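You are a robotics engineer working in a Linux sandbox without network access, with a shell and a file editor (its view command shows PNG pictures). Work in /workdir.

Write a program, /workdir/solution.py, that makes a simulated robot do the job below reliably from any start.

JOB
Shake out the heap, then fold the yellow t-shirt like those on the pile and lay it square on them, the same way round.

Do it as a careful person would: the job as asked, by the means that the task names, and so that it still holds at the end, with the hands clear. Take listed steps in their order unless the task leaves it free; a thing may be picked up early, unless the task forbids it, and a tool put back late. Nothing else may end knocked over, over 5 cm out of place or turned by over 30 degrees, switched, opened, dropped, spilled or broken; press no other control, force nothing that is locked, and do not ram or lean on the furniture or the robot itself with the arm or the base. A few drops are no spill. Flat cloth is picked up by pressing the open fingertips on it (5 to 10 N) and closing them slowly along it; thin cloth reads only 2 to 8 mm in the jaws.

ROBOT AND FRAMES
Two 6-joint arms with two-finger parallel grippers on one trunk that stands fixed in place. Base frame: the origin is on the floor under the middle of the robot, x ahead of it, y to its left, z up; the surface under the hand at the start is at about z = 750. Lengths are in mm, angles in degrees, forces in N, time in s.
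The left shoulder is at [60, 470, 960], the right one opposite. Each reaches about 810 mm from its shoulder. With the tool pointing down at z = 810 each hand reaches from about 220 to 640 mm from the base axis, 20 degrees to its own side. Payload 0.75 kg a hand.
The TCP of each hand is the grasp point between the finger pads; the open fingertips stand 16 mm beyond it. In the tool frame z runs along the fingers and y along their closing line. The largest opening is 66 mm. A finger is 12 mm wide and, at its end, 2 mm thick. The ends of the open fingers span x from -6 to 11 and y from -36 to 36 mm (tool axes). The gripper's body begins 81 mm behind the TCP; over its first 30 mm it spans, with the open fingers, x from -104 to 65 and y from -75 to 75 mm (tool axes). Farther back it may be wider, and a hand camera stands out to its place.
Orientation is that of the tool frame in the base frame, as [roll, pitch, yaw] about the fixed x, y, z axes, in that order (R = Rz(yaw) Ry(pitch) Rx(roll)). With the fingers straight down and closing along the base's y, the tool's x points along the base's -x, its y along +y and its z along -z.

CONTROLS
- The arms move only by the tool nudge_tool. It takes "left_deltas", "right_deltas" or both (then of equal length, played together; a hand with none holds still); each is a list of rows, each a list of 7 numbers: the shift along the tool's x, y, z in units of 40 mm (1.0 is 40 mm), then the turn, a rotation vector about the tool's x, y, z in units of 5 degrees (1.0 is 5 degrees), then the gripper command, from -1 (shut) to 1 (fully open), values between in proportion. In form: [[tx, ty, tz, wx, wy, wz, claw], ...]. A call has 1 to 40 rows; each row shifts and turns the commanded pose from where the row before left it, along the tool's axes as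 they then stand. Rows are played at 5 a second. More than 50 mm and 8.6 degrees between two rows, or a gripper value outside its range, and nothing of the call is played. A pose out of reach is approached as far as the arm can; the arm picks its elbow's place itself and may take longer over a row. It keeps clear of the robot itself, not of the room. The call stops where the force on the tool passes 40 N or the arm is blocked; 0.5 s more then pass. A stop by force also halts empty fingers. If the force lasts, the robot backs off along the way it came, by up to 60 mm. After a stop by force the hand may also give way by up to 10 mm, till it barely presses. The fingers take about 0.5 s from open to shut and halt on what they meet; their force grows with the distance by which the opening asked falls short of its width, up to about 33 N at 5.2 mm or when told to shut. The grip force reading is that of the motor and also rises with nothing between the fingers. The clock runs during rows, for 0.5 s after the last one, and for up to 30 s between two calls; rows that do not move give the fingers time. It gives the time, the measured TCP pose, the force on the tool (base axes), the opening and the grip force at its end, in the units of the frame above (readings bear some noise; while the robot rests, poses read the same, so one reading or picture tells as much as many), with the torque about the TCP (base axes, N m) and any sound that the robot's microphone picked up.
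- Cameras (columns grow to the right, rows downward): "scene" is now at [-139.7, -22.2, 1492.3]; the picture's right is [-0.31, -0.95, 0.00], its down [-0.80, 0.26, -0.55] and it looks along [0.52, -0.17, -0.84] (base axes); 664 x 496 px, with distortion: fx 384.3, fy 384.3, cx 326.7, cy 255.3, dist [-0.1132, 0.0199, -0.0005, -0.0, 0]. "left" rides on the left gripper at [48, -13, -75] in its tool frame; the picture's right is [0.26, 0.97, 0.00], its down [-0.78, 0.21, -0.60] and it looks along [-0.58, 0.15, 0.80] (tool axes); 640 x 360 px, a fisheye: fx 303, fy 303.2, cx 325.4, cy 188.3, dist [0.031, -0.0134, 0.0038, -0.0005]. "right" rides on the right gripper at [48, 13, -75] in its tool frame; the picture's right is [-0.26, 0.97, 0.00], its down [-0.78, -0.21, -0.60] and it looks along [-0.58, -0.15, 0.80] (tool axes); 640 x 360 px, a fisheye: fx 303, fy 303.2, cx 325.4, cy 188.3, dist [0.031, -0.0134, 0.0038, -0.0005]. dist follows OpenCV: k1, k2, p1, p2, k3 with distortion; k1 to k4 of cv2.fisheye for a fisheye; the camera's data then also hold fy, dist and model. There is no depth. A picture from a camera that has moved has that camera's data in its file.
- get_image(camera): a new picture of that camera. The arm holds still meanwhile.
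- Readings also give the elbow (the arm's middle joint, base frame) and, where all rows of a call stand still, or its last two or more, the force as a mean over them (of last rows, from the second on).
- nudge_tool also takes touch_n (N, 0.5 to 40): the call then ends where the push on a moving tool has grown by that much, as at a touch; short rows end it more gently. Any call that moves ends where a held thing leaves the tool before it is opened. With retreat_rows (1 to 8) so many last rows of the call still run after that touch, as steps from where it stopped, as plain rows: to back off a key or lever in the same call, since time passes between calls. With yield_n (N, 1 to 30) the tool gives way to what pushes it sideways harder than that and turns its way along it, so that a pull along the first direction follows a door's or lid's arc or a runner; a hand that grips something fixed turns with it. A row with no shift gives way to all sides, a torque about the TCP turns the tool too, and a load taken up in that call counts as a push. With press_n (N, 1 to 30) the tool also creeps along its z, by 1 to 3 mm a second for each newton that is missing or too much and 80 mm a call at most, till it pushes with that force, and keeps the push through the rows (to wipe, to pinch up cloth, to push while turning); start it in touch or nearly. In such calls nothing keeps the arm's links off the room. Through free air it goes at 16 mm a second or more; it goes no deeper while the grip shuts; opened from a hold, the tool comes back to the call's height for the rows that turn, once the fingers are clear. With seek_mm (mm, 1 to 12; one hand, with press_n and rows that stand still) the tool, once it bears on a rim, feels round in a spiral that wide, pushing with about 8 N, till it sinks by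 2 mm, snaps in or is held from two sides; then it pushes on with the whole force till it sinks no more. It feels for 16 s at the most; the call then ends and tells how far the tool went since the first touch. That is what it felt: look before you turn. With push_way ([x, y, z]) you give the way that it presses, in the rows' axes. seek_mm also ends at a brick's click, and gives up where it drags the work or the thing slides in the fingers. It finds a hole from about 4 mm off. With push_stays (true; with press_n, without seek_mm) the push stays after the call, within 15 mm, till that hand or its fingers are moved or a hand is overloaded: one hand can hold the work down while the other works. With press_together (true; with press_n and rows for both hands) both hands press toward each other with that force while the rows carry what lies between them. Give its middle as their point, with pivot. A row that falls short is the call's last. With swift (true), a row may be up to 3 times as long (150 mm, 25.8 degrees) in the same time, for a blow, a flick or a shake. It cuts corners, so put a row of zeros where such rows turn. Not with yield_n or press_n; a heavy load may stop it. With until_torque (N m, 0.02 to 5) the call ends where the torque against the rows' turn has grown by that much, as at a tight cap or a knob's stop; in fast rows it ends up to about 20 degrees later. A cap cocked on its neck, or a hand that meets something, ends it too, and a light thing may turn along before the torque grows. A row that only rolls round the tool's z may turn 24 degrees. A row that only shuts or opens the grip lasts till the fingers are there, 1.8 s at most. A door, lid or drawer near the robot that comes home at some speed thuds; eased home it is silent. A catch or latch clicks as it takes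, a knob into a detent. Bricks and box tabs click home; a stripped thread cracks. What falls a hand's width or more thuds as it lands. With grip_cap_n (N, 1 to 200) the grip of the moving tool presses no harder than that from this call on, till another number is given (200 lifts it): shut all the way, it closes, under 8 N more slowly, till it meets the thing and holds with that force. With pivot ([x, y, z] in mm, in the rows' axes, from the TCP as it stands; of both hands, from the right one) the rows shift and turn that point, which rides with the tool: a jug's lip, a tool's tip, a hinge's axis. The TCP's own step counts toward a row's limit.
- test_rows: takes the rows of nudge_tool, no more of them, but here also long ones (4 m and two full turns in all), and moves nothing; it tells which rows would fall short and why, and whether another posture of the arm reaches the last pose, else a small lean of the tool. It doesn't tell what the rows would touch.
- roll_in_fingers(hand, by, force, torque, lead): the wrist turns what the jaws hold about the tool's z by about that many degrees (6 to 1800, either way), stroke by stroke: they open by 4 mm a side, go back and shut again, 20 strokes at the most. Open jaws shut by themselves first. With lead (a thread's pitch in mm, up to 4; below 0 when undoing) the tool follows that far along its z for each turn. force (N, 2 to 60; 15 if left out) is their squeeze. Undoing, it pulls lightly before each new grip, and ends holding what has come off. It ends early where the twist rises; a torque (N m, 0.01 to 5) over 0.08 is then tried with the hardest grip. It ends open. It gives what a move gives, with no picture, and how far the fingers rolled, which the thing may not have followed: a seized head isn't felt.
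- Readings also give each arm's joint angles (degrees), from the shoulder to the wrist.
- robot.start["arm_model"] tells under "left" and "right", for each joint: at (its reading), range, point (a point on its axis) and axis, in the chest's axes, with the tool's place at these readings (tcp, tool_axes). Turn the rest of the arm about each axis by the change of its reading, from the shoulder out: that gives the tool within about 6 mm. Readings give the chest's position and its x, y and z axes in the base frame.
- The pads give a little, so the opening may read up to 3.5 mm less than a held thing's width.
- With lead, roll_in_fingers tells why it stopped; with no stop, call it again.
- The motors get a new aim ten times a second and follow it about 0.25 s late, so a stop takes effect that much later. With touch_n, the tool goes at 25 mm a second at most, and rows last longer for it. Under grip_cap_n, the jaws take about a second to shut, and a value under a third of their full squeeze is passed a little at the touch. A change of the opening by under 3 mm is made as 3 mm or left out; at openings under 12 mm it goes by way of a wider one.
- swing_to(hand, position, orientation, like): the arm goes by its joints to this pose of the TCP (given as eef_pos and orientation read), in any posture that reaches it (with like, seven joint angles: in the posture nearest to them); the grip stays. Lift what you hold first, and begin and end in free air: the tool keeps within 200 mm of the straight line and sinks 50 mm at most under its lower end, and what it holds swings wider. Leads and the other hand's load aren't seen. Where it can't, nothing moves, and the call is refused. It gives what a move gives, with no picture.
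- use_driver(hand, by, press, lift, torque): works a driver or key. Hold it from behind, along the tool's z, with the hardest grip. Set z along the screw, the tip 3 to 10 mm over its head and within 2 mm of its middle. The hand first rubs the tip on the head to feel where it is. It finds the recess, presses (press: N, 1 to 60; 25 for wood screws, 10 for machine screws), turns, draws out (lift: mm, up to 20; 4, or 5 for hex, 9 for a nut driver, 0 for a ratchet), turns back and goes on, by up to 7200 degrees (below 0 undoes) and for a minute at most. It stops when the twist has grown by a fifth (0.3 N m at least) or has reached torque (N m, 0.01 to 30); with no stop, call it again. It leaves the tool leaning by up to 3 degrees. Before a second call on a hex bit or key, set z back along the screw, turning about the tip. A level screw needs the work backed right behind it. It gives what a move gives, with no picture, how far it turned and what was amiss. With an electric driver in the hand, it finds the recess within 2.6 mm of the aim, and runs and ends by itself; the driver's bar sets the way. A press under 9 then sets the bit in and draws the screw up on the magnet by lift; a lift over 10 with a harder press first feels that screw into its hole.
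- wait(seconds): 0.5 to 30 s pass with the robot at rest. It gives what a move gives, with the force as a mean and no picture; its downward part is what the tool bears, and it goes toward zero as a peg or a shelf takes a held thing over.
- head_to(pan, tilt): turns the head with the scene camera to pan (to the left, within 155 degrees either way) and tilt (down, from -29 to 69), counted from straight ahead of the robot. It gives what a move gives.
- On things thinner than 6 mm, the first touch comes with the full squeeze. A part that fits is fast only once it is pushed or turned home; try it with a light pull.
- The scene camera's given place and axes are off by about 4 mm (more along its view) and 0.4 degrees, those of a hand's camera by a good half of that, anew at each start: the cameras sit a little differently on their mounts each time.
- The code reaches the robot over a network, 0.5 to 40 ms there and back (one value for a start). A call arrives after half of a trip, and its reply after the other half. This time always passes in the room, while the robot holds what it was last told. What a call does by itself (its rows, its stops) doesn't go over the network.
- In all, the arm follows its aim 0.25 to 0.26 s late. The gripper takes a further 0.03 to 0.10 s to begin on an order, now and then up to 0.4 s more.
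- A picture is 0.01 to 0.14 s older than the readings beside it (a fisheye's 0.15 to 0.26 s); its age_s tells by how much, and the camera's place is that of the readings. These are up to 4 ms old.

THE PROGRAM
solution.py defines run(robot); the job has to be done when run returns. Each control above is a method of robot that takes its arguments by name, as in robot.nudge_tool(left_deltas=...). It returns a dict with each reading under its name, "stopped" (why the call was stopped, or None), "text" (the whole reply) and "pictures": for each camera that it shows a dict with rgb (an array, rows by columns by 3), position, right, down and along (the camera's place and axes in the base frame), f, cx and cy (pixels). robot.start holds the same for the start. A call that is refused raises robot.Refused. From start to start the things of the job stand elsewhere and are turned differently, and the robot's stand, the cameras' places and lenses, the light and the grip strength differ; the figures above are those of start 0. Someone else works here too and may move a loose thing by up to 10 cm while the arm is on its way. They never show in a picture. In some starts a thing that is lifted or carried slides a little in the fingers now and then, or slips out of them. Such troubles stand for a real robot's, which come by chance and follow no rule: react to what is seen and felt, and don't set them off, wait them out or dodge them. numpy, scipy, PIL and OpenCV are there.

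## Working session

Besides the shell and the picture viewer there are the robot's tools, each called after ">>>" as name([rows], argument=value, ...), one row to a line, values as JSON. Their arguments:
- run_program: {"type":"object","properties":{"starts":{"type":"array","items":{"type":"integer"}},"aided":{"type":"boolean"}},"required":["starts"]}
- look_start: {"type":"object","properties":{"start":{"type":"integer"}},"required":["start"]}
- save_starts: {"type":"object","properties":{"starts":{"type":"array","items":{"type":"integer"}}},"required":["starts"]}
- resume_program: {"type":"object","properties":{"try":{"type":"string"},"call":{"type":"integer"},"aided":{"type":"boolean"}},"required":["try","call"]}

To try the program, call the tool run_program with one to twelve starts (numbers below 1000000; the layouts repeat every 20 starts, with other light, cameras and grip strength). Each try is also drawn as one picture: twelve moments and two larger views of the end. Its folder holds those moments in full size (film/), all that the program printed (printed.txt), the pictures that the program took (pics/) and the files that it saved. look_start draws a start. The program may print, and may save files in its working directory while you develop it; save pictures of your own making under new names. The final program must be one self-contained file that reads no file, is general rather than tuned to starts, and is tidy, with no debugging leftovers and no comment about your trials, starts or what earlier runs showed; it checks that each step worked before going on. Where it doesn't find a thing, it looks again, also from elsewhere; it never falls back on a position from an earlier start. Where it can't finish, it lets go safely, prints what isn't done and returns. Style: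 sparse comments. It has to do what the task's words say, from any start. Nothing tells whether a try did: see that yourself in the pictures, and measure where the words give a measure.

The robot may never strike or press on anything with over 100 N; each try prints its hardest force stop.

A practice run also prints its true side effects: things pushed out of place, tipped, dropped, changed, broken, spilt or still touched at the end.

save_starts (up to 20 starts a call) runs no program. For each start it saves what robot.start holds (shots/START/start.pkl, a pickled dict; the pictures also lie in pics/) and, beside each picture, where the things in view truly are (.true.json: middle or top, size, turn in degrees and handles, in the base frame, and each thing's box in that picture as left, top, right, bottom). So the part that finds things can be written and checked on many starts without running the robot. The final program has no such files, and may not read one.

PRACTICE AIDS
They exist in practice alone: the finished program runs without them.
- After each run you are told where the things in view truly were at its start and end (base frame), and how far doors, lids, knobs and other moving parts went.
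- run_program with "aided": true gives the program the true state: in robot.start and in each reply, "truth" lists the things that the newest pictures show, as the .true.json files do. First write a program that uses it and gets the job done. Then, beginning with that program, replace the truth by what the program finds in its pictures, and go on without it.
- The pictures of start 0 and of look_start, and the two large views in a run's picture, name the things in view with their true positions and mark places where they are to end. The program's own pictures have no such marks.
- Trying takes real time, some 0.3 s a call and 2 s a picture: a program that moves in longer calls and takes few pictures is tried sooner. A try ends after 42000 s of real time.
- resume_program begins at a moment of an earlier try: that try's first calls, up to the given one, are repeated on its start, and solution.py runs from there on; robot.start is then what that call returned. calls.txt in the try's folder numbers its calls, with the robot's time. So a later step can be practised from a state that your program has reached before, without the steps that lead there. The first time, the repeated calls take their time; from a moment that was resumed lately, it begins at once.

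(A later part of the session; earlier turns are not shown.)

View /workdir/tmp/o.png

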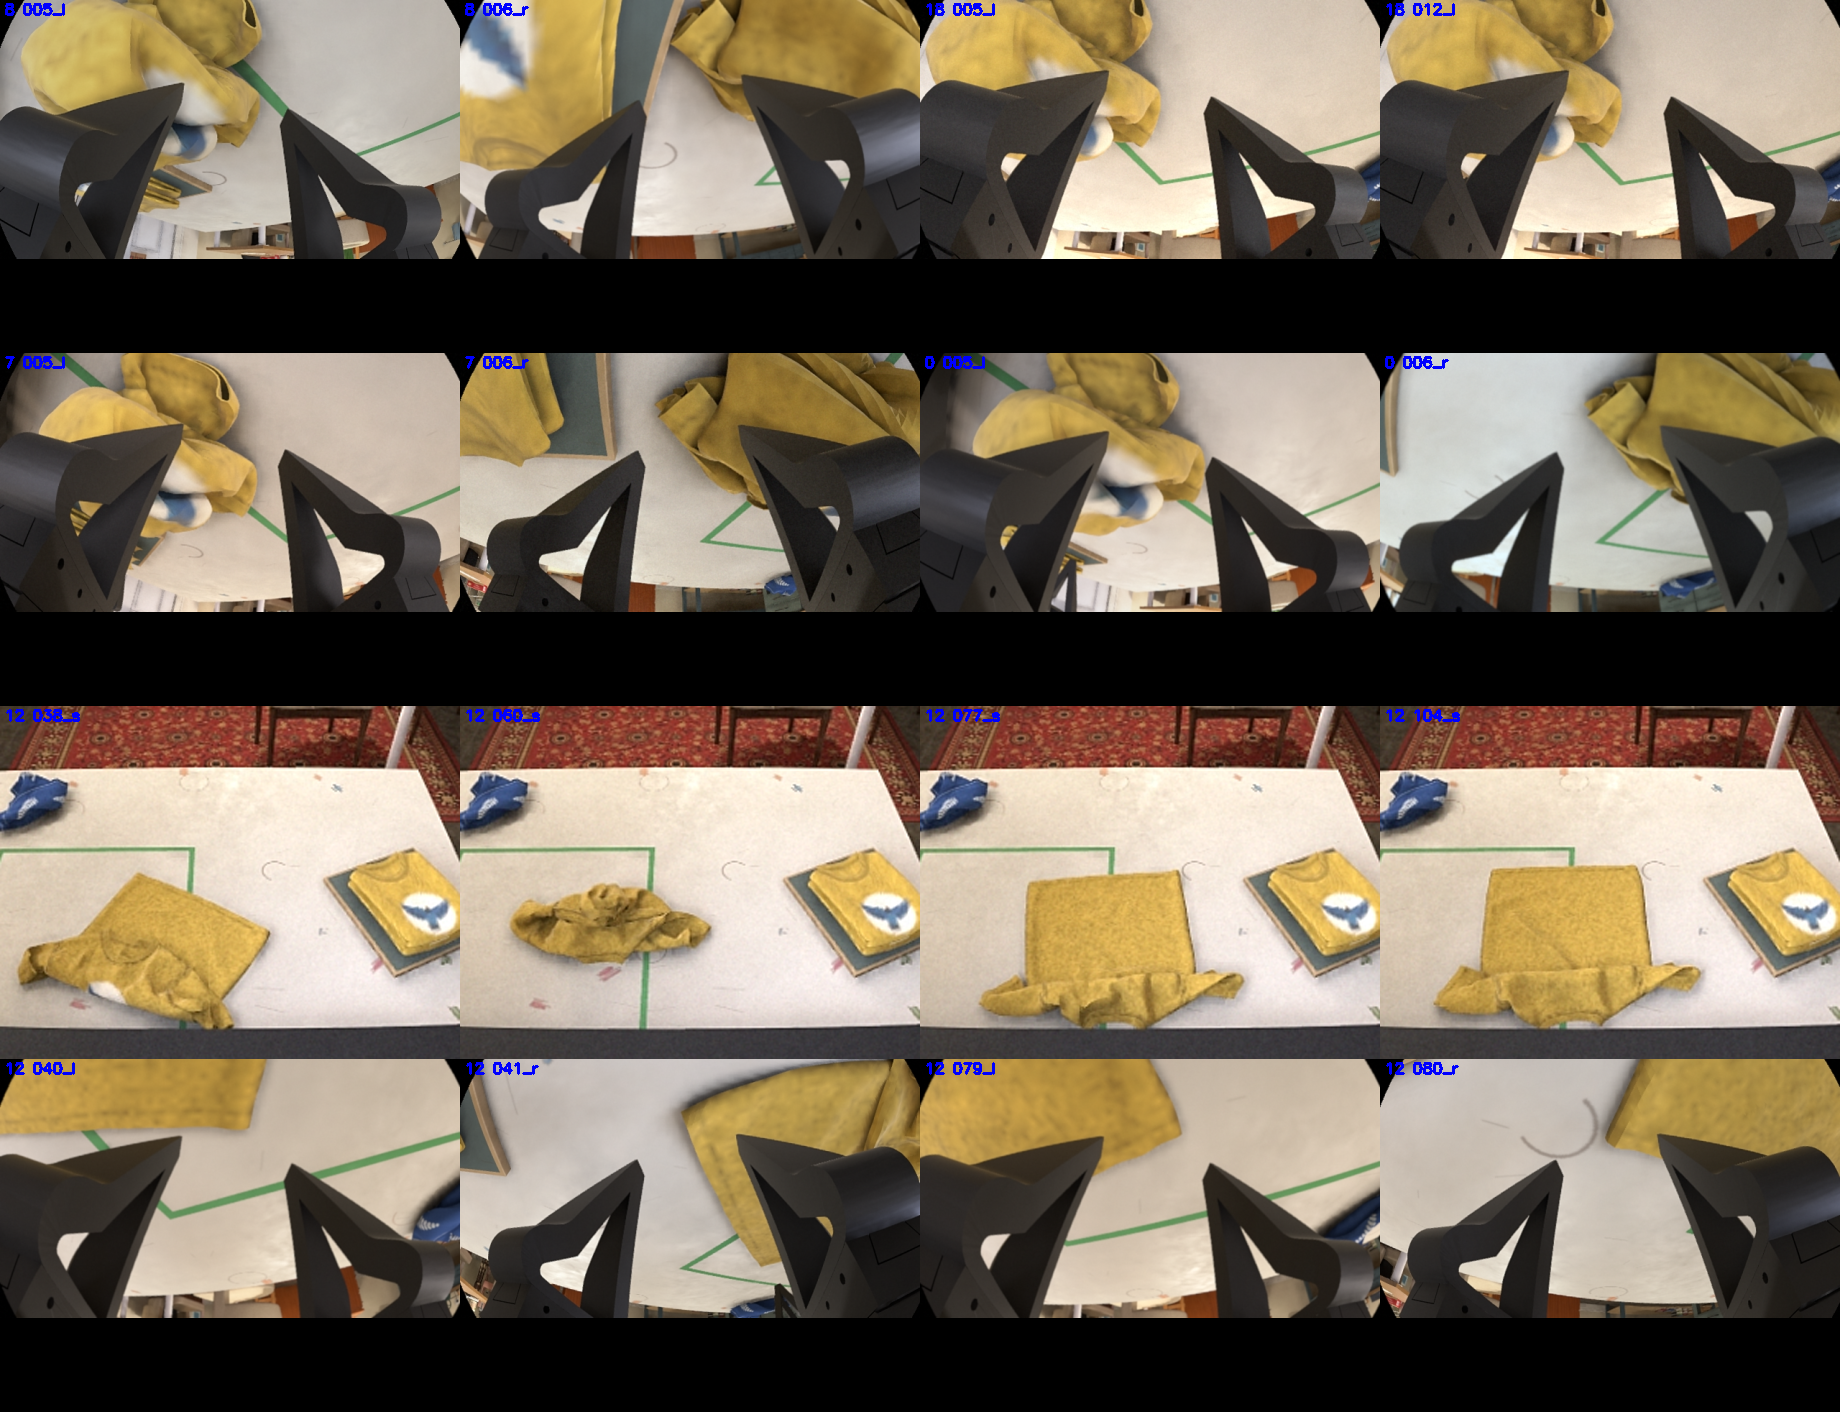

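```bash
cd /workdir; wc -l m/*.py; cat m/a_base.py m/b_vis.py
```

```text
  220 m/a_base.py
   52 m/b2_board.py
  212 m/b_vis.py
    8 m/build.py
  114 m/c_push.py
  331 m/d_job.py
   44 m/dbg.py
   35 m/dry.py
   19 m/dry6.py
   20 m/dry7.py
   19 m/dry8.py
   19 m/dry9.py
   23 m/fake.py
   14 m/lab.py
   21 m/pic.py
   45 m/reg.py
   19 m/res.py
   16 m/t_board.py
   21 m/t_reg.py
   15 m/tv.py
  135 m/x10.py
  133 m/x11.py
  106 m/x6.py
  105 m/x7.py
   81 m/x8.py
  130 m/x9.py
 1957 total
"""Shakes out a heaped t-shirt, folds it and lays it on the pile."""
import re

import cv2
import numpy as np
from scipy import ndimage as ndi
from scipy.optimize import least_squares
from scipy.spatial.transform import Rotation as Rot

TABLE, PILE_TOP = 750, 804
HANDS = ('left', 'right')
SIDE = {'left': 1, 'right': -1}
SHOULDER = {h: np.array([60., 470 * SIDE[h], 960]) for h in HANDS}
TIP, WRIST = 16, 216
HAND_BODY = np.array([[x, s * y, -97] for x, y in ((-104, 25), (-30, 75), (30, 75), (65, 25)) for s in (-1, 1)])


class Trouble(Exception):
    pass


# ---------------------------------------------------------------- geometry

def dirv(a):
    return np.array([np.cos(np.radians(a)), np.sin(np.radians(a))])


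def axes(a):
    return dirv(a), dirv(a + 90)


def heading(v):
    return np.degrees(np.arctan2(v[1], v[0]))


def wrap(a, period=360):
    return (a + period / 2) % period - period / 2


def turned(v, a):
    c, s = np.cos(np.radians(a)), np.sin(np.radians(a))
    return np.stack([c * v[..., 0] - s * v[..., 1], s * v[..., 0] + c * v[..., 1]], -1)


def v3(xy, z=0):
    return np.array([xy[0], xy[1], z], float)


def rot(axis, deg):
    return Rot.from_rotvec(np.asarray(axis, float) * np.radians(deg)).as_matrix()


def blend(R0, R1, f):
    return Rot.from_rotvec(Rot.from_matrix(R1 @ R0.T).as_rotvec() * f).as_matrix() @ R0


def tool(a, pitch, side=0):
    """Fingers leaning toward heading a and closing across it, then tipped sideways."""
    return rot(v3(dirv(a)), side) @ rot([0, 0, 1], a) @ rot([0, -1, 0], pitch) @ np.diag([-1., 1, -1])


def sideways(h, a, tilt, roll):
    """Fingers leaning in from the hand's own side of an axis a; they close across that axis at roll 0 and 180."""
    return tool(a - SIDE[h] * 90, tilt) @ rot([0, 0, 1], SIDE[h] * (90 - roll))


def radial(h, p):
    return heading(np.asarray(p)[:2] - SHOULDER[h][:2])


def reachable(h, p, R):
    """Whether fingertip poses are clear of the joints' limits, the straight wrist and the robot's platform."""
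    z = R[..., 2]
    w = p - WRIST * z - SHOULDER[h]
    d = np.linalg.norm(w, axis=-1)
    turn, rise = np.arctan2(w[..., 1], w[..., 0]), np.arcsin(w[..., 2] / d)
    bend = np.arccos(np.minimum(d / 606, 1))
    fore = np.stack([np.cos(rise - bend) * np.cos(turn), np.cos(rise - bend) * np.sin(turn), np.sin(rise - bend)], -1)
    across = np.stack([-np.sin(turn), np.cos(turn), 0 * turn], -1)
    hinge = np.cross(fore, z)
    pitch = np.degrees(np.arccos((fore * z).sum(-1).clip(-1, 1)))
    twist = np.degrees(np.arctan2((z * across).sum(-1), (hinge * across).sum(-1)))
    roll = np.degrees(np.arctan2((hinge * R[..., 0]).sum(-1), (hinge * R[..., 1]).sum(-1)))
    body = np.asarray(p)[..., None, :] + HAND_BODY @ np.swapaxes(R, -1, -2)
    clear = ((body[..., 0] > 178) | (body[..., 2] > 850)).all(-1) & ((w[..., 0] > 160) | (w[..., 2] > -70))
    return ((d < 596) & (d > 170) & (np.degrees(rise + bend) > 11) & (pitch > 12) & (pitch < 120)
            & (abs(twist) < 130) & (abs(roll) < 168) & clear)


LEANS = np.array([np.eye(3)] + [rot(v3(dirv(a)), t) for t in range(2, 72, 2) for a in range(0, 360, 10)])


def fit(h, p, R, opening=None):
    """The reachable pose at p, or just short of it, whose orientation is nearest to R."""
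    for short in range(0, 31, 3):
        q = np.array(p, float) - v3(short * dirv(radial(h, p)))
        ok = reachable(h, q, LEANS @ R)
        if ok.any():
            if short: print('SHORT', h, short, np.array(p, float))  #D
            return q, LEANS[ok.argmax()] @ R, opening
    raise Trouble('a place is out of reach')


def distance(h, p):
    return np.linalg.norm(np.asarray(p)[..., :2] - SHOULDER[h][:2], axis=-1)


def outward(h, p, pitch=0, opening=None):
    """A pose at p that leans away from the shoulder, by pitch if the arm can."""
    options = np.array([tool(radial(h, p), t) for t in sorted(range(75), key=lambda t: abs(t - pitch))])
    return fit(h, p, options[reachable(h, np.array(p, float), options).argmax()], opening)


# ---------------------------------------------------------------- arms

class Arms:
    """Moves the fingertips through poses (place, orientation, opening) in the base frame."""

    def __init__(self, robot):
        self.robot, self.state = robot, robot.start
        self.aim = {h: self.pose(h) for h in HANDS}
        self.opening = {h: self.width(h) for h in HANDS}
        self.adrift = set()

    def pose(self, h):
        R = Rot.from_euler('xyz', self.state[h + '_orientation'], degrees=True).as_matrix()
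        return self.state[h + '_eef_pos'] + TIP * R[:, 2], R

    def lag(self, h):
        return self.pose(h)[0] - self.aim[h][0]

    def width(self, h):
        return self.state[h + '_gripper_width']

    def picture(self, camera='scene'):
        return self.robot.get_image(camera=camera)['pictures'][camera]

    def steps(self, h, goal, count):
        (p0, R0), (p1, R1, opening) = self.aim[h], goal
        w0, w1 = self.opening[h], self.opening[h] if opening is None else opening
        for k in np.arange(1, count + 1) / count:
            (p, R), after = self.aim[h], (p0 + k * (p1 - p0), blend(R0, R1, k))
            self.aim[h], self.opening[h] = after, w0 + k * (w1 - w0)
            shift = R.T @ (after[0] - p - TIP * (after[1][:, 2] - R[:, 2]))
            turn = np.degrees(Rot.from_matrix(R.T @ after[1]).as_rotvec())
            row = [*(shift / 40).tolist(), *(turn / 5).tolist(), float(np.clip(self.opening[h] / 33 - 1, -1, 1))]
            yield row, (*after, self.opening[h])

    def move(self, *legs, swift=False, touching=False):
        """A leg gives each hand a pose or a function for one, and may give its least 'rows' or its longest 'step'."""
        used = [h for h in HANDS if any(h in leg for leg in legs)]
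        holding = [h for h in used if self.holds(h)]
        plan, scale = {h: [] for h in used}, 3 if swift else 1
        for leg in legs:
            goals = {h: leg.get(h, (*self.aim[h], None)) for h in used}
            goals = {h: g(self, h) if callable(g) else g for h, g in goals.items()}
            count = leg.get('rows', 1)
            for h, (p, R, _) in goals.items():
                p0, R0 = self.aim[h]
                way = np.linalg.norm(p - p0 - TIP * (R[:, 2] - R0[:, 2]))
                turn = np.degrees(Rot.from_matrix(R0.T @ R).magnitude())
                count = max(count, way / leg.get('step', 46 * scale), turn / (8.3 * scale))
            for h in used:
                plan[h] += self.steps(h, goals[h], int(np.ceil(count - 1e-6)))
        for i in range(0, len(plan[used[0]]), 40):
            rows = {h + '_deltas': [row for row, _ in plan[h][i:i + 40]] for h in used}
            self.state = self.robot.nudge_tool(swift=swift, **rows)
            stop = self.state['stopped'] or ('a move fell short' if 'out of reach' in self.state['text'] else '')
            if not stop:
                continue
            done = i + int((re.findall(r'in row (\d+)', stop) or [1])[0]) - 1
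            for h in used:
                self.aim[h], self.opening[h] = self.pose(h), plan[h][done][1][2]
            self.adrift.update(used)
            if touching and 'force' in stop:
                return
            if 'left the tool' not in stop or any(self.opening[h] == 0 and not self.holds(h) for h in holding):
                raise Trouble(stop)
            return self.move(*[{h: plan[h][k][1] for h in used} for k in range(done, len(plan[used[0]]))],
                             swift=swift, touching=touching)

    def holds(self, h):
        return self.opening[h] == 0 and self.width(h) > 0.6

    def softness(self, h):
        """Millimetres the hand yields upward per newton."""
        return 0.35 + 1.0 * (max(0, distance(h, self.aim[h][0]) - 400) / 300) ** 2

    def press(self, hands, force=10):
        for _ in range(10):
            missing = {h: force - max(self.state[h + '_contact_force'][2], 2) for h in hands}
            down = {h: v3(-0.25 * dirv(radial(h, self.aim[h][0])), -1) for h in hands}
            leg = {h: by(down[h] * (f + 1) * self.softness(h)) for h, f in missing.items() if f > 2}
            if not leg:
                return
            self.move(leg, touching=True)
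        raise Trouble('the fingers found nothing to press on')

    def park(self):
        rest = {h: (np.array([290., SIDE[h] * 500, 1030]), tool(-SIDE[h] * 10, 0), 46) for h in HANDS}
        for h in sorted(self.adrift):
            p, R, _ = rest[h]
            self.state = self.robot.swing_to(
                hand=h, position=(p - TIP * R[:, 2]).tolist(), like=[0, 0, 0, 95, 0, 85, 0],
                orientation=Rot.from_matrix(R).as_euler('xyz', degrees=True).tolist())
            self.aim[h] = p, R
            self.adrift.remove(h)
        self.move(rest, swift=True)


def by(shift=(0, 0, 0), opening=None, back=0):
    def goal(arms, h):
        p, R = arms.aim[h]
        return fit(h, p + shift - back * R[:, 2], R, opening)
    return goal


def each(goal, hands=HANDS, **options):
    return dict({h: goal for h in hands}, **options)


# ---------------------------------------------------------------- seeing

RES = 2.0
XS, YS = np.arange(1000, 150, -RES), np.arange(800, -800, -RES)


def project(pic, points):
    d = np.asarray(points, float) - pic['position']
    x, y, z = d @ pic['right'], d @ pic['down'], d @ pic['along']
    k = np.asarray(pic['dist'], float)
    if pic.get('model') == 'fisheye':
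        r = np.hypot(x, y) + 1e-9
        t = np.arctan2(r, z)
        s = t * (1 + k[0] * t**2 + k[1] * t**4 + k[2] * t**6 + k[3] * t**8) / r
        u, v = x * s, y * s
    else:
        x, y = x / np.maximum(z, 1e-3), y / np.maximum(z, 1e-3)
        r2 = x * x + y * y
        s = 1 + k[0] * r2 + k[1] * r2**2 + k[4] * r2**3
        u = x * s + 2 * k[2] * x * y + k[3] * (r2 + 2 * x * x)
        v = y * s + k[2] * (r2 + 2 * y * y) + 2 * k[3] * x * y
    return np.stack([pic['f'] * u + pic['cx'], pic.get('fy', pic['f']) * v + pic['cy']], -1)


def sample(pic, xy, z):
    uv = project(pic, np.dstack([xy, np.broadcast_to(z, xy.shape[:2])])).astype(np.float32)
    return cv2.remap(np.ascontiguousarray(pic['rgb']), uv[..., 0], uv[..., 1], cv2.INTER_LINEAR).astype(np.float32)


def to_xy(px):
    px = np.asarray(px, float)
    return np.stack([XS[0] - RES * px[..., 1], YS[0] - RES * px[..., 0]], -1)


def to_px(xy):
    xy = np.asarray(xy, float)
    return np.stack([(YS[0] - xy[..., 1]) / RES, (XS[0] - xy[..., 0]) / RES], -1)


GRID = np.dstack(np.meshgrid(XS, YS, indexing='ij'))


def top_view(pic, z):
    """The picture laid out on the level z, in units of the table's colour."""
    im = sample(pic, GRID, z)
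    (c0, r0), (c1, r1) = to_px([[750, 350], [250, -350]]).astype(int)
    table = im[r0:r1:3, c0:c1:3].reshape(-1, 3)
    return im / np.median(table[table[:, 2] >= np.percentile(table[:, 2], 60)], 0)


def yellow(im):
    r, g, b = im[..., 0] + 1e-3, im[..., 1], im[..., 2]
    m = (b < 0.68 * r) & (g > 0.70 * r) & (r > 0.2)
    return cv2.morphologyEx(m.astype(np.uint8), cv2.MORPH_OPEN, np.ones((3, 3), np.uint8))


def corners(pose, hu, hv):
    e, n = axes(pose[2])
    return np.array([pose[:2] + su * hu * e + sv * hv * n for su, sv in ((1, 1), (-1, 1), (-1, -1), (1, -1))])


def shirt_mask(pic, pile, z):
    m = yellow(top_view(pic, z))
    cam = np.asarray(pic['position'])
    hidden = [cam[:2] + (corners(pile, hu, hv) - cam[:2]) * (cam[2] - z) / (cam[2] - top)
              for top, hu, hv in ((750, 134, 124), (810, 124, 104))]
    cv2.fillConvexPoly(m, cv2.convexHull(to_px(np.vstack(hidden)).astype(np.int32)), 0)
    count, labels, stats, middles = cv2.connectedComponentsWithStats(m)
    near = [i for i in range(1, count)
            if abs(to_xy(middles[i])[1]) < 500 and to_xy(middles[i])[0] < 850 and stats[i, 4] > 1500]
    return ndi.binary_fill_holes(labels == max(near, key=lambda i: stats[i, 4], default=-1)).astype(np.uint8)


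def outline(mask):
    c = max(cv2.findContours(mask, cv2.RETR_EXTERNAL, cv2.CHAIN_APPROX_NONE)[0], key=len)[:, 0]
    return to_xy(ndi.gaussian_filter1d(c.astype(float), 1.5, axis=0, mode='wrap'))


def edge_points(scene, mask, thick, eye):
    """The cloth's silhouette as another camera at eye would see it, with outward normals."""
    C = outline(mask)[::3]
    t = np.roll(C, -2, 0) - np.roll(C, 2, 0)
    N = np.stack([t[:, 1], -t[:, 0]], -1) / (np.linalg.norm(t, axis=1, keepdims=True) + 1e-9)
    N *= np.sign(((C - C.mean(0)) * N).sum())

    def height(cam):
        away = C - cam[:2]
        return TABLE + 2 + (thick - 2) * np.clip(.3 + (N * away).sum(1) / np.linalg.norm(away, axis=1), 0, 1)
    cam = np.asarray(scene['position'])
    C = cam[:2] + (C - cam[:2]) * ((cam[2] - height(cam)) / (cam[2] - TABLE - thick / 2))[:, None]
    shown = C[:, 0] > 228
    return np.column_stack([C, height(np.asarray(eye))])[shown], np.column_stack([N, 0 * N[:, 0]])[shown]


def cloth_or_ground(pic):
    """1 where a hand's camera shows cloth, -1 where it shows the table, 0 on the fingers."""
    im = cv2.GaussianBlur(pic['rgb'], (0, 0), 1).astype(np.float32) + 1e-3
    light = im[..., 0] / np.percentile(im[..., 0], 85)
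    cloth = (im[..., 2] < 0.6 * im[..., 0]) & (im[..., 1] > .66 * im[..., 0]) & (light > 0.15)
    above_fingers = np.arange(len(im))[:, None] < 95
    return cloth.astype(np.float32) - (~cloth & ((light > 0.35) | above_fingers & (light > 0.05)))


def find_tip(pic, guess, way, z):
    """The cloth's outermost point along way near guess, in a hand's picture, or None."""
    xy = guess + np.dstack(np.meshgrid(*[np.arange(-45., 46)] * 2))
    cloth = ndi.binary_opening(sample(dict(pic, rgb=cloth_or_ground(pic)), xy, z) > .5, np.ones((5, 5)))
    P = xy[cloth & (np.linalg.norm(xy - guess, axis=-1) < 42)]
    if len(P) < 100:
        return None
    tip = P[P @ way > (P @ way).max() - 2].mean(0)
    return tip if np.linalg.norm(tip - guess) < 35 else None


def hand_offset(pic, tip, P, N):
    """How far the fingertips truly are from where they are read: fits the hand camera's pose to the cloth's edge."""
    side = cloth_or_ground(pic)
    x, prior = np.zeros(6), np.array([7, 7, 3, 3, 3, 3.])

    def seen(y, Q):
        return project(pic, tip + (Q - tip - y[:3]) @ rot(y[3:], 1))
    for reach in (44, 30, 20, 12, 8, 6):
        uv = seen(x, P)
        normal = (seen(x, P + np.cross([0, 0, 1], N)) - uv)[:, ::-1] * [1, -1]
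        normal *= (np.sign((normal * (seen(x, P + N) - uv)).sum(1)) / (np.linalg.norm(normal, axis=1) + 1e-9))[:, None]
        line = (uv[:, None] + np.arange(-reach - 4, reach + 5)[:, None] * normal[:, None]).astype(np.float32)
        profile = cv2.remap(side, line[..., 0], line[..., 1], cv2.INTER_LINEAR)
        edge = ndi.correlate1d(profile, np.array([1, 1, 1, 1, 0, -1, -1, -1, -1]) / 8, axis=1)[:, 4:-4]
        k = np.argmax(edge - 0.2 * abs(np.arange(-reach, reach + 1)) / reach, 1)
        good = edge[np.arange(len(k)), k] > 0.7
        if good.sum() < 15:
            return np.zeros(6)
        target = (uv + (k - reach)[:, None] * normal)[good]
        sigma, soft = 750 / np.linalg.norm(P[good] - pic['position'], axis=1) + 0.5, max(1, reach / 8)

        def residual(y):
            r = ((seen(y, P[good]) - target) * normal[good]).sum(1) / sigma
            return np.r_[0.35 * np.sign(r) * soft * np.sqrt(np.log1p((r / soft) ** 2)), y / prior]
        x = least_squares(residual, x, max_nfev=8).x
    return x


def far_ends(C):
    """The two points of an outline that lie farthest apart, each with the way it points."""
    apart = np.linalg.norm(C[:, None] - C, axis=-1)
    right, left = sorted(C[list(np.unravel_index(apart.argmax(), apart.shape))], key=lambda p: p[1])
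    a = heading(left - right)
    near = C[np.linalg.norm(C - left, axis=1) < 50]
    return {'left': (near[(near @ dirv(a - 50)).argmax()], dirv(a - 50), -9 * dirv(a - 10)),
            'right': (right, -dirv(a), 9 * dirv(a))}


def find_hem(C, depth=120):
    """How well the outline shows a hem, a straight edge of the body's width with square corners, and its heading."""
    def cover(t, off, low, high):
        best, i = np.zeros(12), (t - low) / (high - low) * 12
        on = (i >= 0) & (i < 12)
        np.maximum.at(best, i[on].astype(int), np.exp(-(off[on] / 9) ** 2))
        return best.mean()
    found = [(0, 0)]
    for a in range(-180, 180, 3):
        u, v = local(C, 0, a)
        top = np.percentile(u, 93)
        band = v[(u > top - depth) & (u < top - 25)]
        if len(band) < 20 or np.ptp(band) < 250:
            continue
        mid = (band.max() + band.min()) / 2
        left, right = np.median(band[band > mid]), np.median(band[band < mid])
        edge = u[(u > top - 30) & (v < left - 20) & (v > right + 20)]
        if 250 < left - right < 360 and len(edge) >= 20:
            hem = np.median(edge)
            sides = cover(u, v - left, hem - depth, hem - 15) * cover(u, v - right, hem - depth, hem - 15)
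            found.append(((cover(v, u - hem, right + 15, left - 15) ** 2 * sides) ** .25, a))
    return max(found)


def hem_corners(C, a):
    u = C @ dirv(a)
    edge = C[u > np.percentile(u, 93) - 60]
    ways = sorted((dirv(a + 45), dirv(a - 45)), key=lambda way: -way[1])
    return {h: (edge[(edge @ way).argmax()], way, -13 * way) for h, way in zip(HANDS, ways)}


def strip_frame(C, a=0, depth=(30, 380)):
    """The middle of the hem and the heading from the collar to the hem, from the two side edges."""
    for _ in range(3):
        e, n = axes(a)
        u, v = C @ e, C @ n
        hem = np.percentile(u, 95)
        band = (u < hem - depth[0]) & (u > max(hem - depth[1], u.min() + 50))
        mid = (v[band].max() + v[band].min()) / 2
        sides = [np.polyfit(u[on] - hem, v[on], 1) for on in (band & (v > mid), band & (v < mid))]
        origin = hem * e + (sides[0][1] + sides[1][1]) / 2 * n
        a += np.degrees(np.arctan((sides[0][0] + sides[1][0]) / 2))
    return origin, a


def packet_frame(C, a):
    a += wrap(cv2.minAreaRect(C.astype(np.float32))[2] - a, 90)
    e, n = axes(a)
    return np.percentile(C @ e, [8, 92]).mean() * e + np.percentile(C @ n, [10, 90]).mean() * n, a


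def local(C, origin, a):
    e, n = axes(a)
    return (C - origin) @ e, (C - origin) @ n


def half_width(u, v, at):
    return np.percentile(v[(abs(u - at) < 10) & (v > 0)], 80)
```

```bash
cd /workdir; cat m/b2_board.py m/c_push.py
```

```text
BOARD = np.array([130., 120.])


def lookup(im, xy):
    px = to_px(xy)
    return ndi.map_coordinates(im, [px[..., 1], px[..., 0]], order=1)


def ring(inset, count=24):
    t, (hu, hv) = np.linspace(-1, 1, count), BOARD - inset
    return np.concatenate([np.column_stack(np.broadcast_arrays(u * hu, v * hv))
                           for u, v in ((t, 1), (t, -1), (1, t), (-1, t))])


def placed(poses, points):
    return poses[..., None, :2] + turned(points, poses[..., None, 2])


def around(pose, shifts, turns):
    return pose + np.stack(np.meshgrid(shifts, shifts, turns), -1).reshape(-1, 3)


def find_board(pic, last=None):
    """Middle and collar heading of the pile's board, a slate face in a light rim, or None."""
    im = top_view(pic, TABLE + 12)
    r, g, b = im[..., 0], im[..., 1], im[..., 2]
    slate = ((r > .2) & (r < .6) & (b > .93 * r) & (g > np.where(r > .3, .97, 1.04) * r) & (abs(g - b) < .1 * g)).astype(np.float32)
    cloth = ndi.binary_fill_holes(yellow(im)).astype(np.float32)
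    band = cv2.blur(slate * cv2.dilate(cloth, np.ones((31, 31), np.uint8)), (5, 5))
    bare = cv2.blur((b > .6) * (1 - cloth), (5, 5))
    seeds = GRID[::5, ::5][(cv2.blur(cloth, (90, 90)) > .4)[::5, ::5] & (cv2.blur(band, (130, 130)) > .012)[::5, ::5]]
    if not len(seeds):
        return None
    poses = np.array([(*p, a) for p in seeds for a in range(0, 90, 6)])
    score = (lookup(band - bare, placed(poses, ring(15, 12))) - lookup(band, placed(poses, ring(-5, 12)))).mean(-1)
    pose = poses[score.argmax()]
    ways = pose[2] + 90 * np.arange(4)
    if last is None:
        top = top_view(pic, PILE_TOP - 6)
        print_ = top[..., 2] > .8 * top[..., 0]
        inside = np.linalg.norm(GRID - pose[:2], axis=-1) < 85
        last = (0, 0, heading(pose[:2] - GRID[print_ & inside].mean(0)) if (print_ & inside).any() else 0)
    pose[2] = wrap(min(ways, key=lambda a: abs(wrap(a - last[2]))))
    for step in (3, 1):
        poses = around(pose, step * np.arange(-5., 6), step * np.arange(-2, 2.1, .5))
        face = placed(poses, ring(10))
        rise = (lookup(r, placed(poses, ring(2.5))) - lookup(r, face)).clip(-.1, .35)
        score = (lookup(band, face) * (rise + .1)).mean(-1)
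        pose = poses[score.argmax()]
    return pose if score.max() > .05 else None

# ---------------------------------------------------------------- sliding the board

RIM = np.array([(x, y) for x in (-1, -.5, 0, .5, 1) for y in (-1, -.5, 0, .5, 1) if max(abs(x), abs(y)) == 1]) * BOARD
WAYS = [(h, pitch) for h in ('right', 'left') for pitch in (14, 25, 38, 48)]


def compose(p, d):
    return np.concatenate([p[..., :2] + turned(d[..., :2], p[..., 2]), p[..., 2:] + d[..., 2:]], -1)


def stroke_table():
    """Contact points with their edge's normal, and the board's motion every 12 mm, in the board's frame."""
    contacts, motions = [], []
    for edge in range(4):
        for along in np.linspace(-80, 80, 9):
            for slant in (-20, -10, 0, 10, 20):
                c = -BOARD[edge % 2] * dirv(90 * edge) + along * dirv(90 * edge + 90)
                v = dirv(90 * edge + slant)
                a = np.degrees((c[0] * v[1] - c[1] * v[0]) / 20000) * 12 * np.arange(24)
                xy = np.vstack([[0, 0], np.cumsum(turned(12 * v, (a[1:] + a[:-1]) / 2), 0)])
                contacts.append([*c, 90 * edge])
                motions.append(np.column_stack([xy, a]))
    return np.array(contacts), np.array(motions)


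CONTACTS, MOTIONS = stroke_table()


def clearance(mask):
    d = ndi.distance_transform_edt(mask == 0) * RES if mask.any() else np.full(mask.shape, 999.)

    def at(xy):
        c = np.round(to_px(xy)).astype(int)
        return d[c[..., 1].clip(0, d.shape[0] - 1), c[..., 0].clip(0, d.shape[1] - 1)]
    return at


def can_push(h, K, pitch):
    w = K[..., :2] - turned(np.array([WRIST * np.sin(np.radians(pitch)), 0]), K[..., 2]) - SHOULDER[h][:2]
    z = TABLE + WRIST * np.cos(np.radians(pitch)) - SHOULDER[h][2]
    d = np.sqrt((w ** 2).sum(-1) + z * z)
    return (d < 575) & (d > 225) & (w[..., 0] > 100) & (np.arcsin(z / d) + np.arccos(np.minimum(d / 606, 1)) > .24)


def strokes_from(pose, free, pick=slice(None)):
    Q = compose(pose, MOTIONS[pick])
    K = compose(Q, CONTACTS[pick][:, None])
    rim = Q[..., None, :2] + turned(RIM, Q[..., None, 2])
    gap, near = free(rim).min(-1), rim[..., 0].min(-1)
    ok = (gap >= np.minimum(gap[:, :1], 16)) & (near >= np.minimum(near[:, :1], 190)) & (K[..., 0] > 265)
    ok &= free(compose(K[:, :1, None], np.array([[-25., y, 0] for y in (-35, 0, 35)]))[..., :2]).min(-1) > 18
    way = np.full(ok.shape, -1)
    for i, (h, pitch) in reversed(list(enumerate(WAYS))):
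        way[np.logical_and.accumulate(ok & can_push(h, K, pitch), 1)] = i
    return Q, K, way


def miss(Q, goal):
    return np.hypot(np.linalg.norm(Q[..., :2] - goal[:2], axis=-1), 2 * (Q[..., 2] - goal[2]))


def plan_stroke(pose, goal, free):
    """The best next stroke, looking two strokes ahead."""
    Q, K, way = strokes_from(pose, free)
    cost = np.where(way >= 0, miss(Q, goal), 1e9)
    cost[:, 0] = 1e9
    if cost.min() > 14:
        for i in range(0, len(Q), 2):
            for j in range(3, Q.shape[1], 3):
                if cost[i, j] < miss(pose, goal) + 30 and i // 5 % 2 == 0:
                    Q2, _, way2 = strokes_from(Q[i, j], free, slice(0, None, 4))
                    after = np.where(way2 >= 0, miss(Q2, goal), 1e9).min()
                    cost[i, j] = min(cost[i, j], after + 10 + .05 * miss(Q[i, j], goal))
    i, j = np.unravel_index(np.argmin(cost), cost.shape)
    return (K[i, :j + 1], *WAYS[way[i, j]]) if cost[i, j] < miss(pose, goal) - 3 else None


def stroke(arms, K, h, pitch):
    flip = rot([0, 0, 1], 180 * (abs(wrap(K[0, 2] - radial(h, K[0]))) > 95))

    def at(k, back, z):
        return {h: fit(h, v3(k[:2] - back * dirv(k[2]), z), tool(k[2], pitch) @ flip, 66), 'step': 46 if z > 770 else 25}
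    arms.move(at(K[0], 40, 930), at(K[0], 32, 785), at(K[0], 32, 762))
    arms.press([h], 9)
    z = arms.aim[h][0][2] + 1 + 9 * arms.softness(h)
    arms.move(at(K[0], 32, z + 3), *[at(k, 5, z) for k in [*K[:-1:2], K[-1]]], {})
    behind = -arms.lag(h)[:2] @ dirv(K[-1, 2])
    if behind > 4:
        arms.move(at(K[-1], 5 - min(behind, 20), z))
    arms.move(at(K[-1], 30, z + 10), at(K[-1], 45, 930))


def places(xs, ys, turns, free, gap):
    Q = np.stack(np.meshgrid(xs, ys, turns), -1).reshape(-1, 3).astype(float)
    rim = placed(Q, RIM)
    return Q[(free(rim).min(1) > gap) & (rim[..., 0].min(1) > 208)]


def aside(board, free):
    """The nearest place for the board that leaves room to spread the shirt."""
    Q = places(np.arange(340, 600, 10), np.arange(-460, -250, 10), np.arange(-30, 31, 5), free, 30)
    return Q[np.argmin(miss(Q, board) + .5 * miss(Q, np.array([360, -250, 5])))]


def stretch_of_left(Q):
    """How far the left hand has to reach to lay the shirt on a board."""
    return distance('left', placed(Q, np.array([[140., 70], [-20, 70]]))).max(-1)


def dock(board, free):
    """The nearest place for the board that is clear of the cloth and within reach of both hands."""
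    Q = places(np.arange(340, 480, 5), np.arange(-400, -100, 5), np.arange(0, 25, 4), free, 20)
    return Q[np.argmin(np.maximum(stretch_of_left(Q), 742) + .15 * miss(Q, board))]
```

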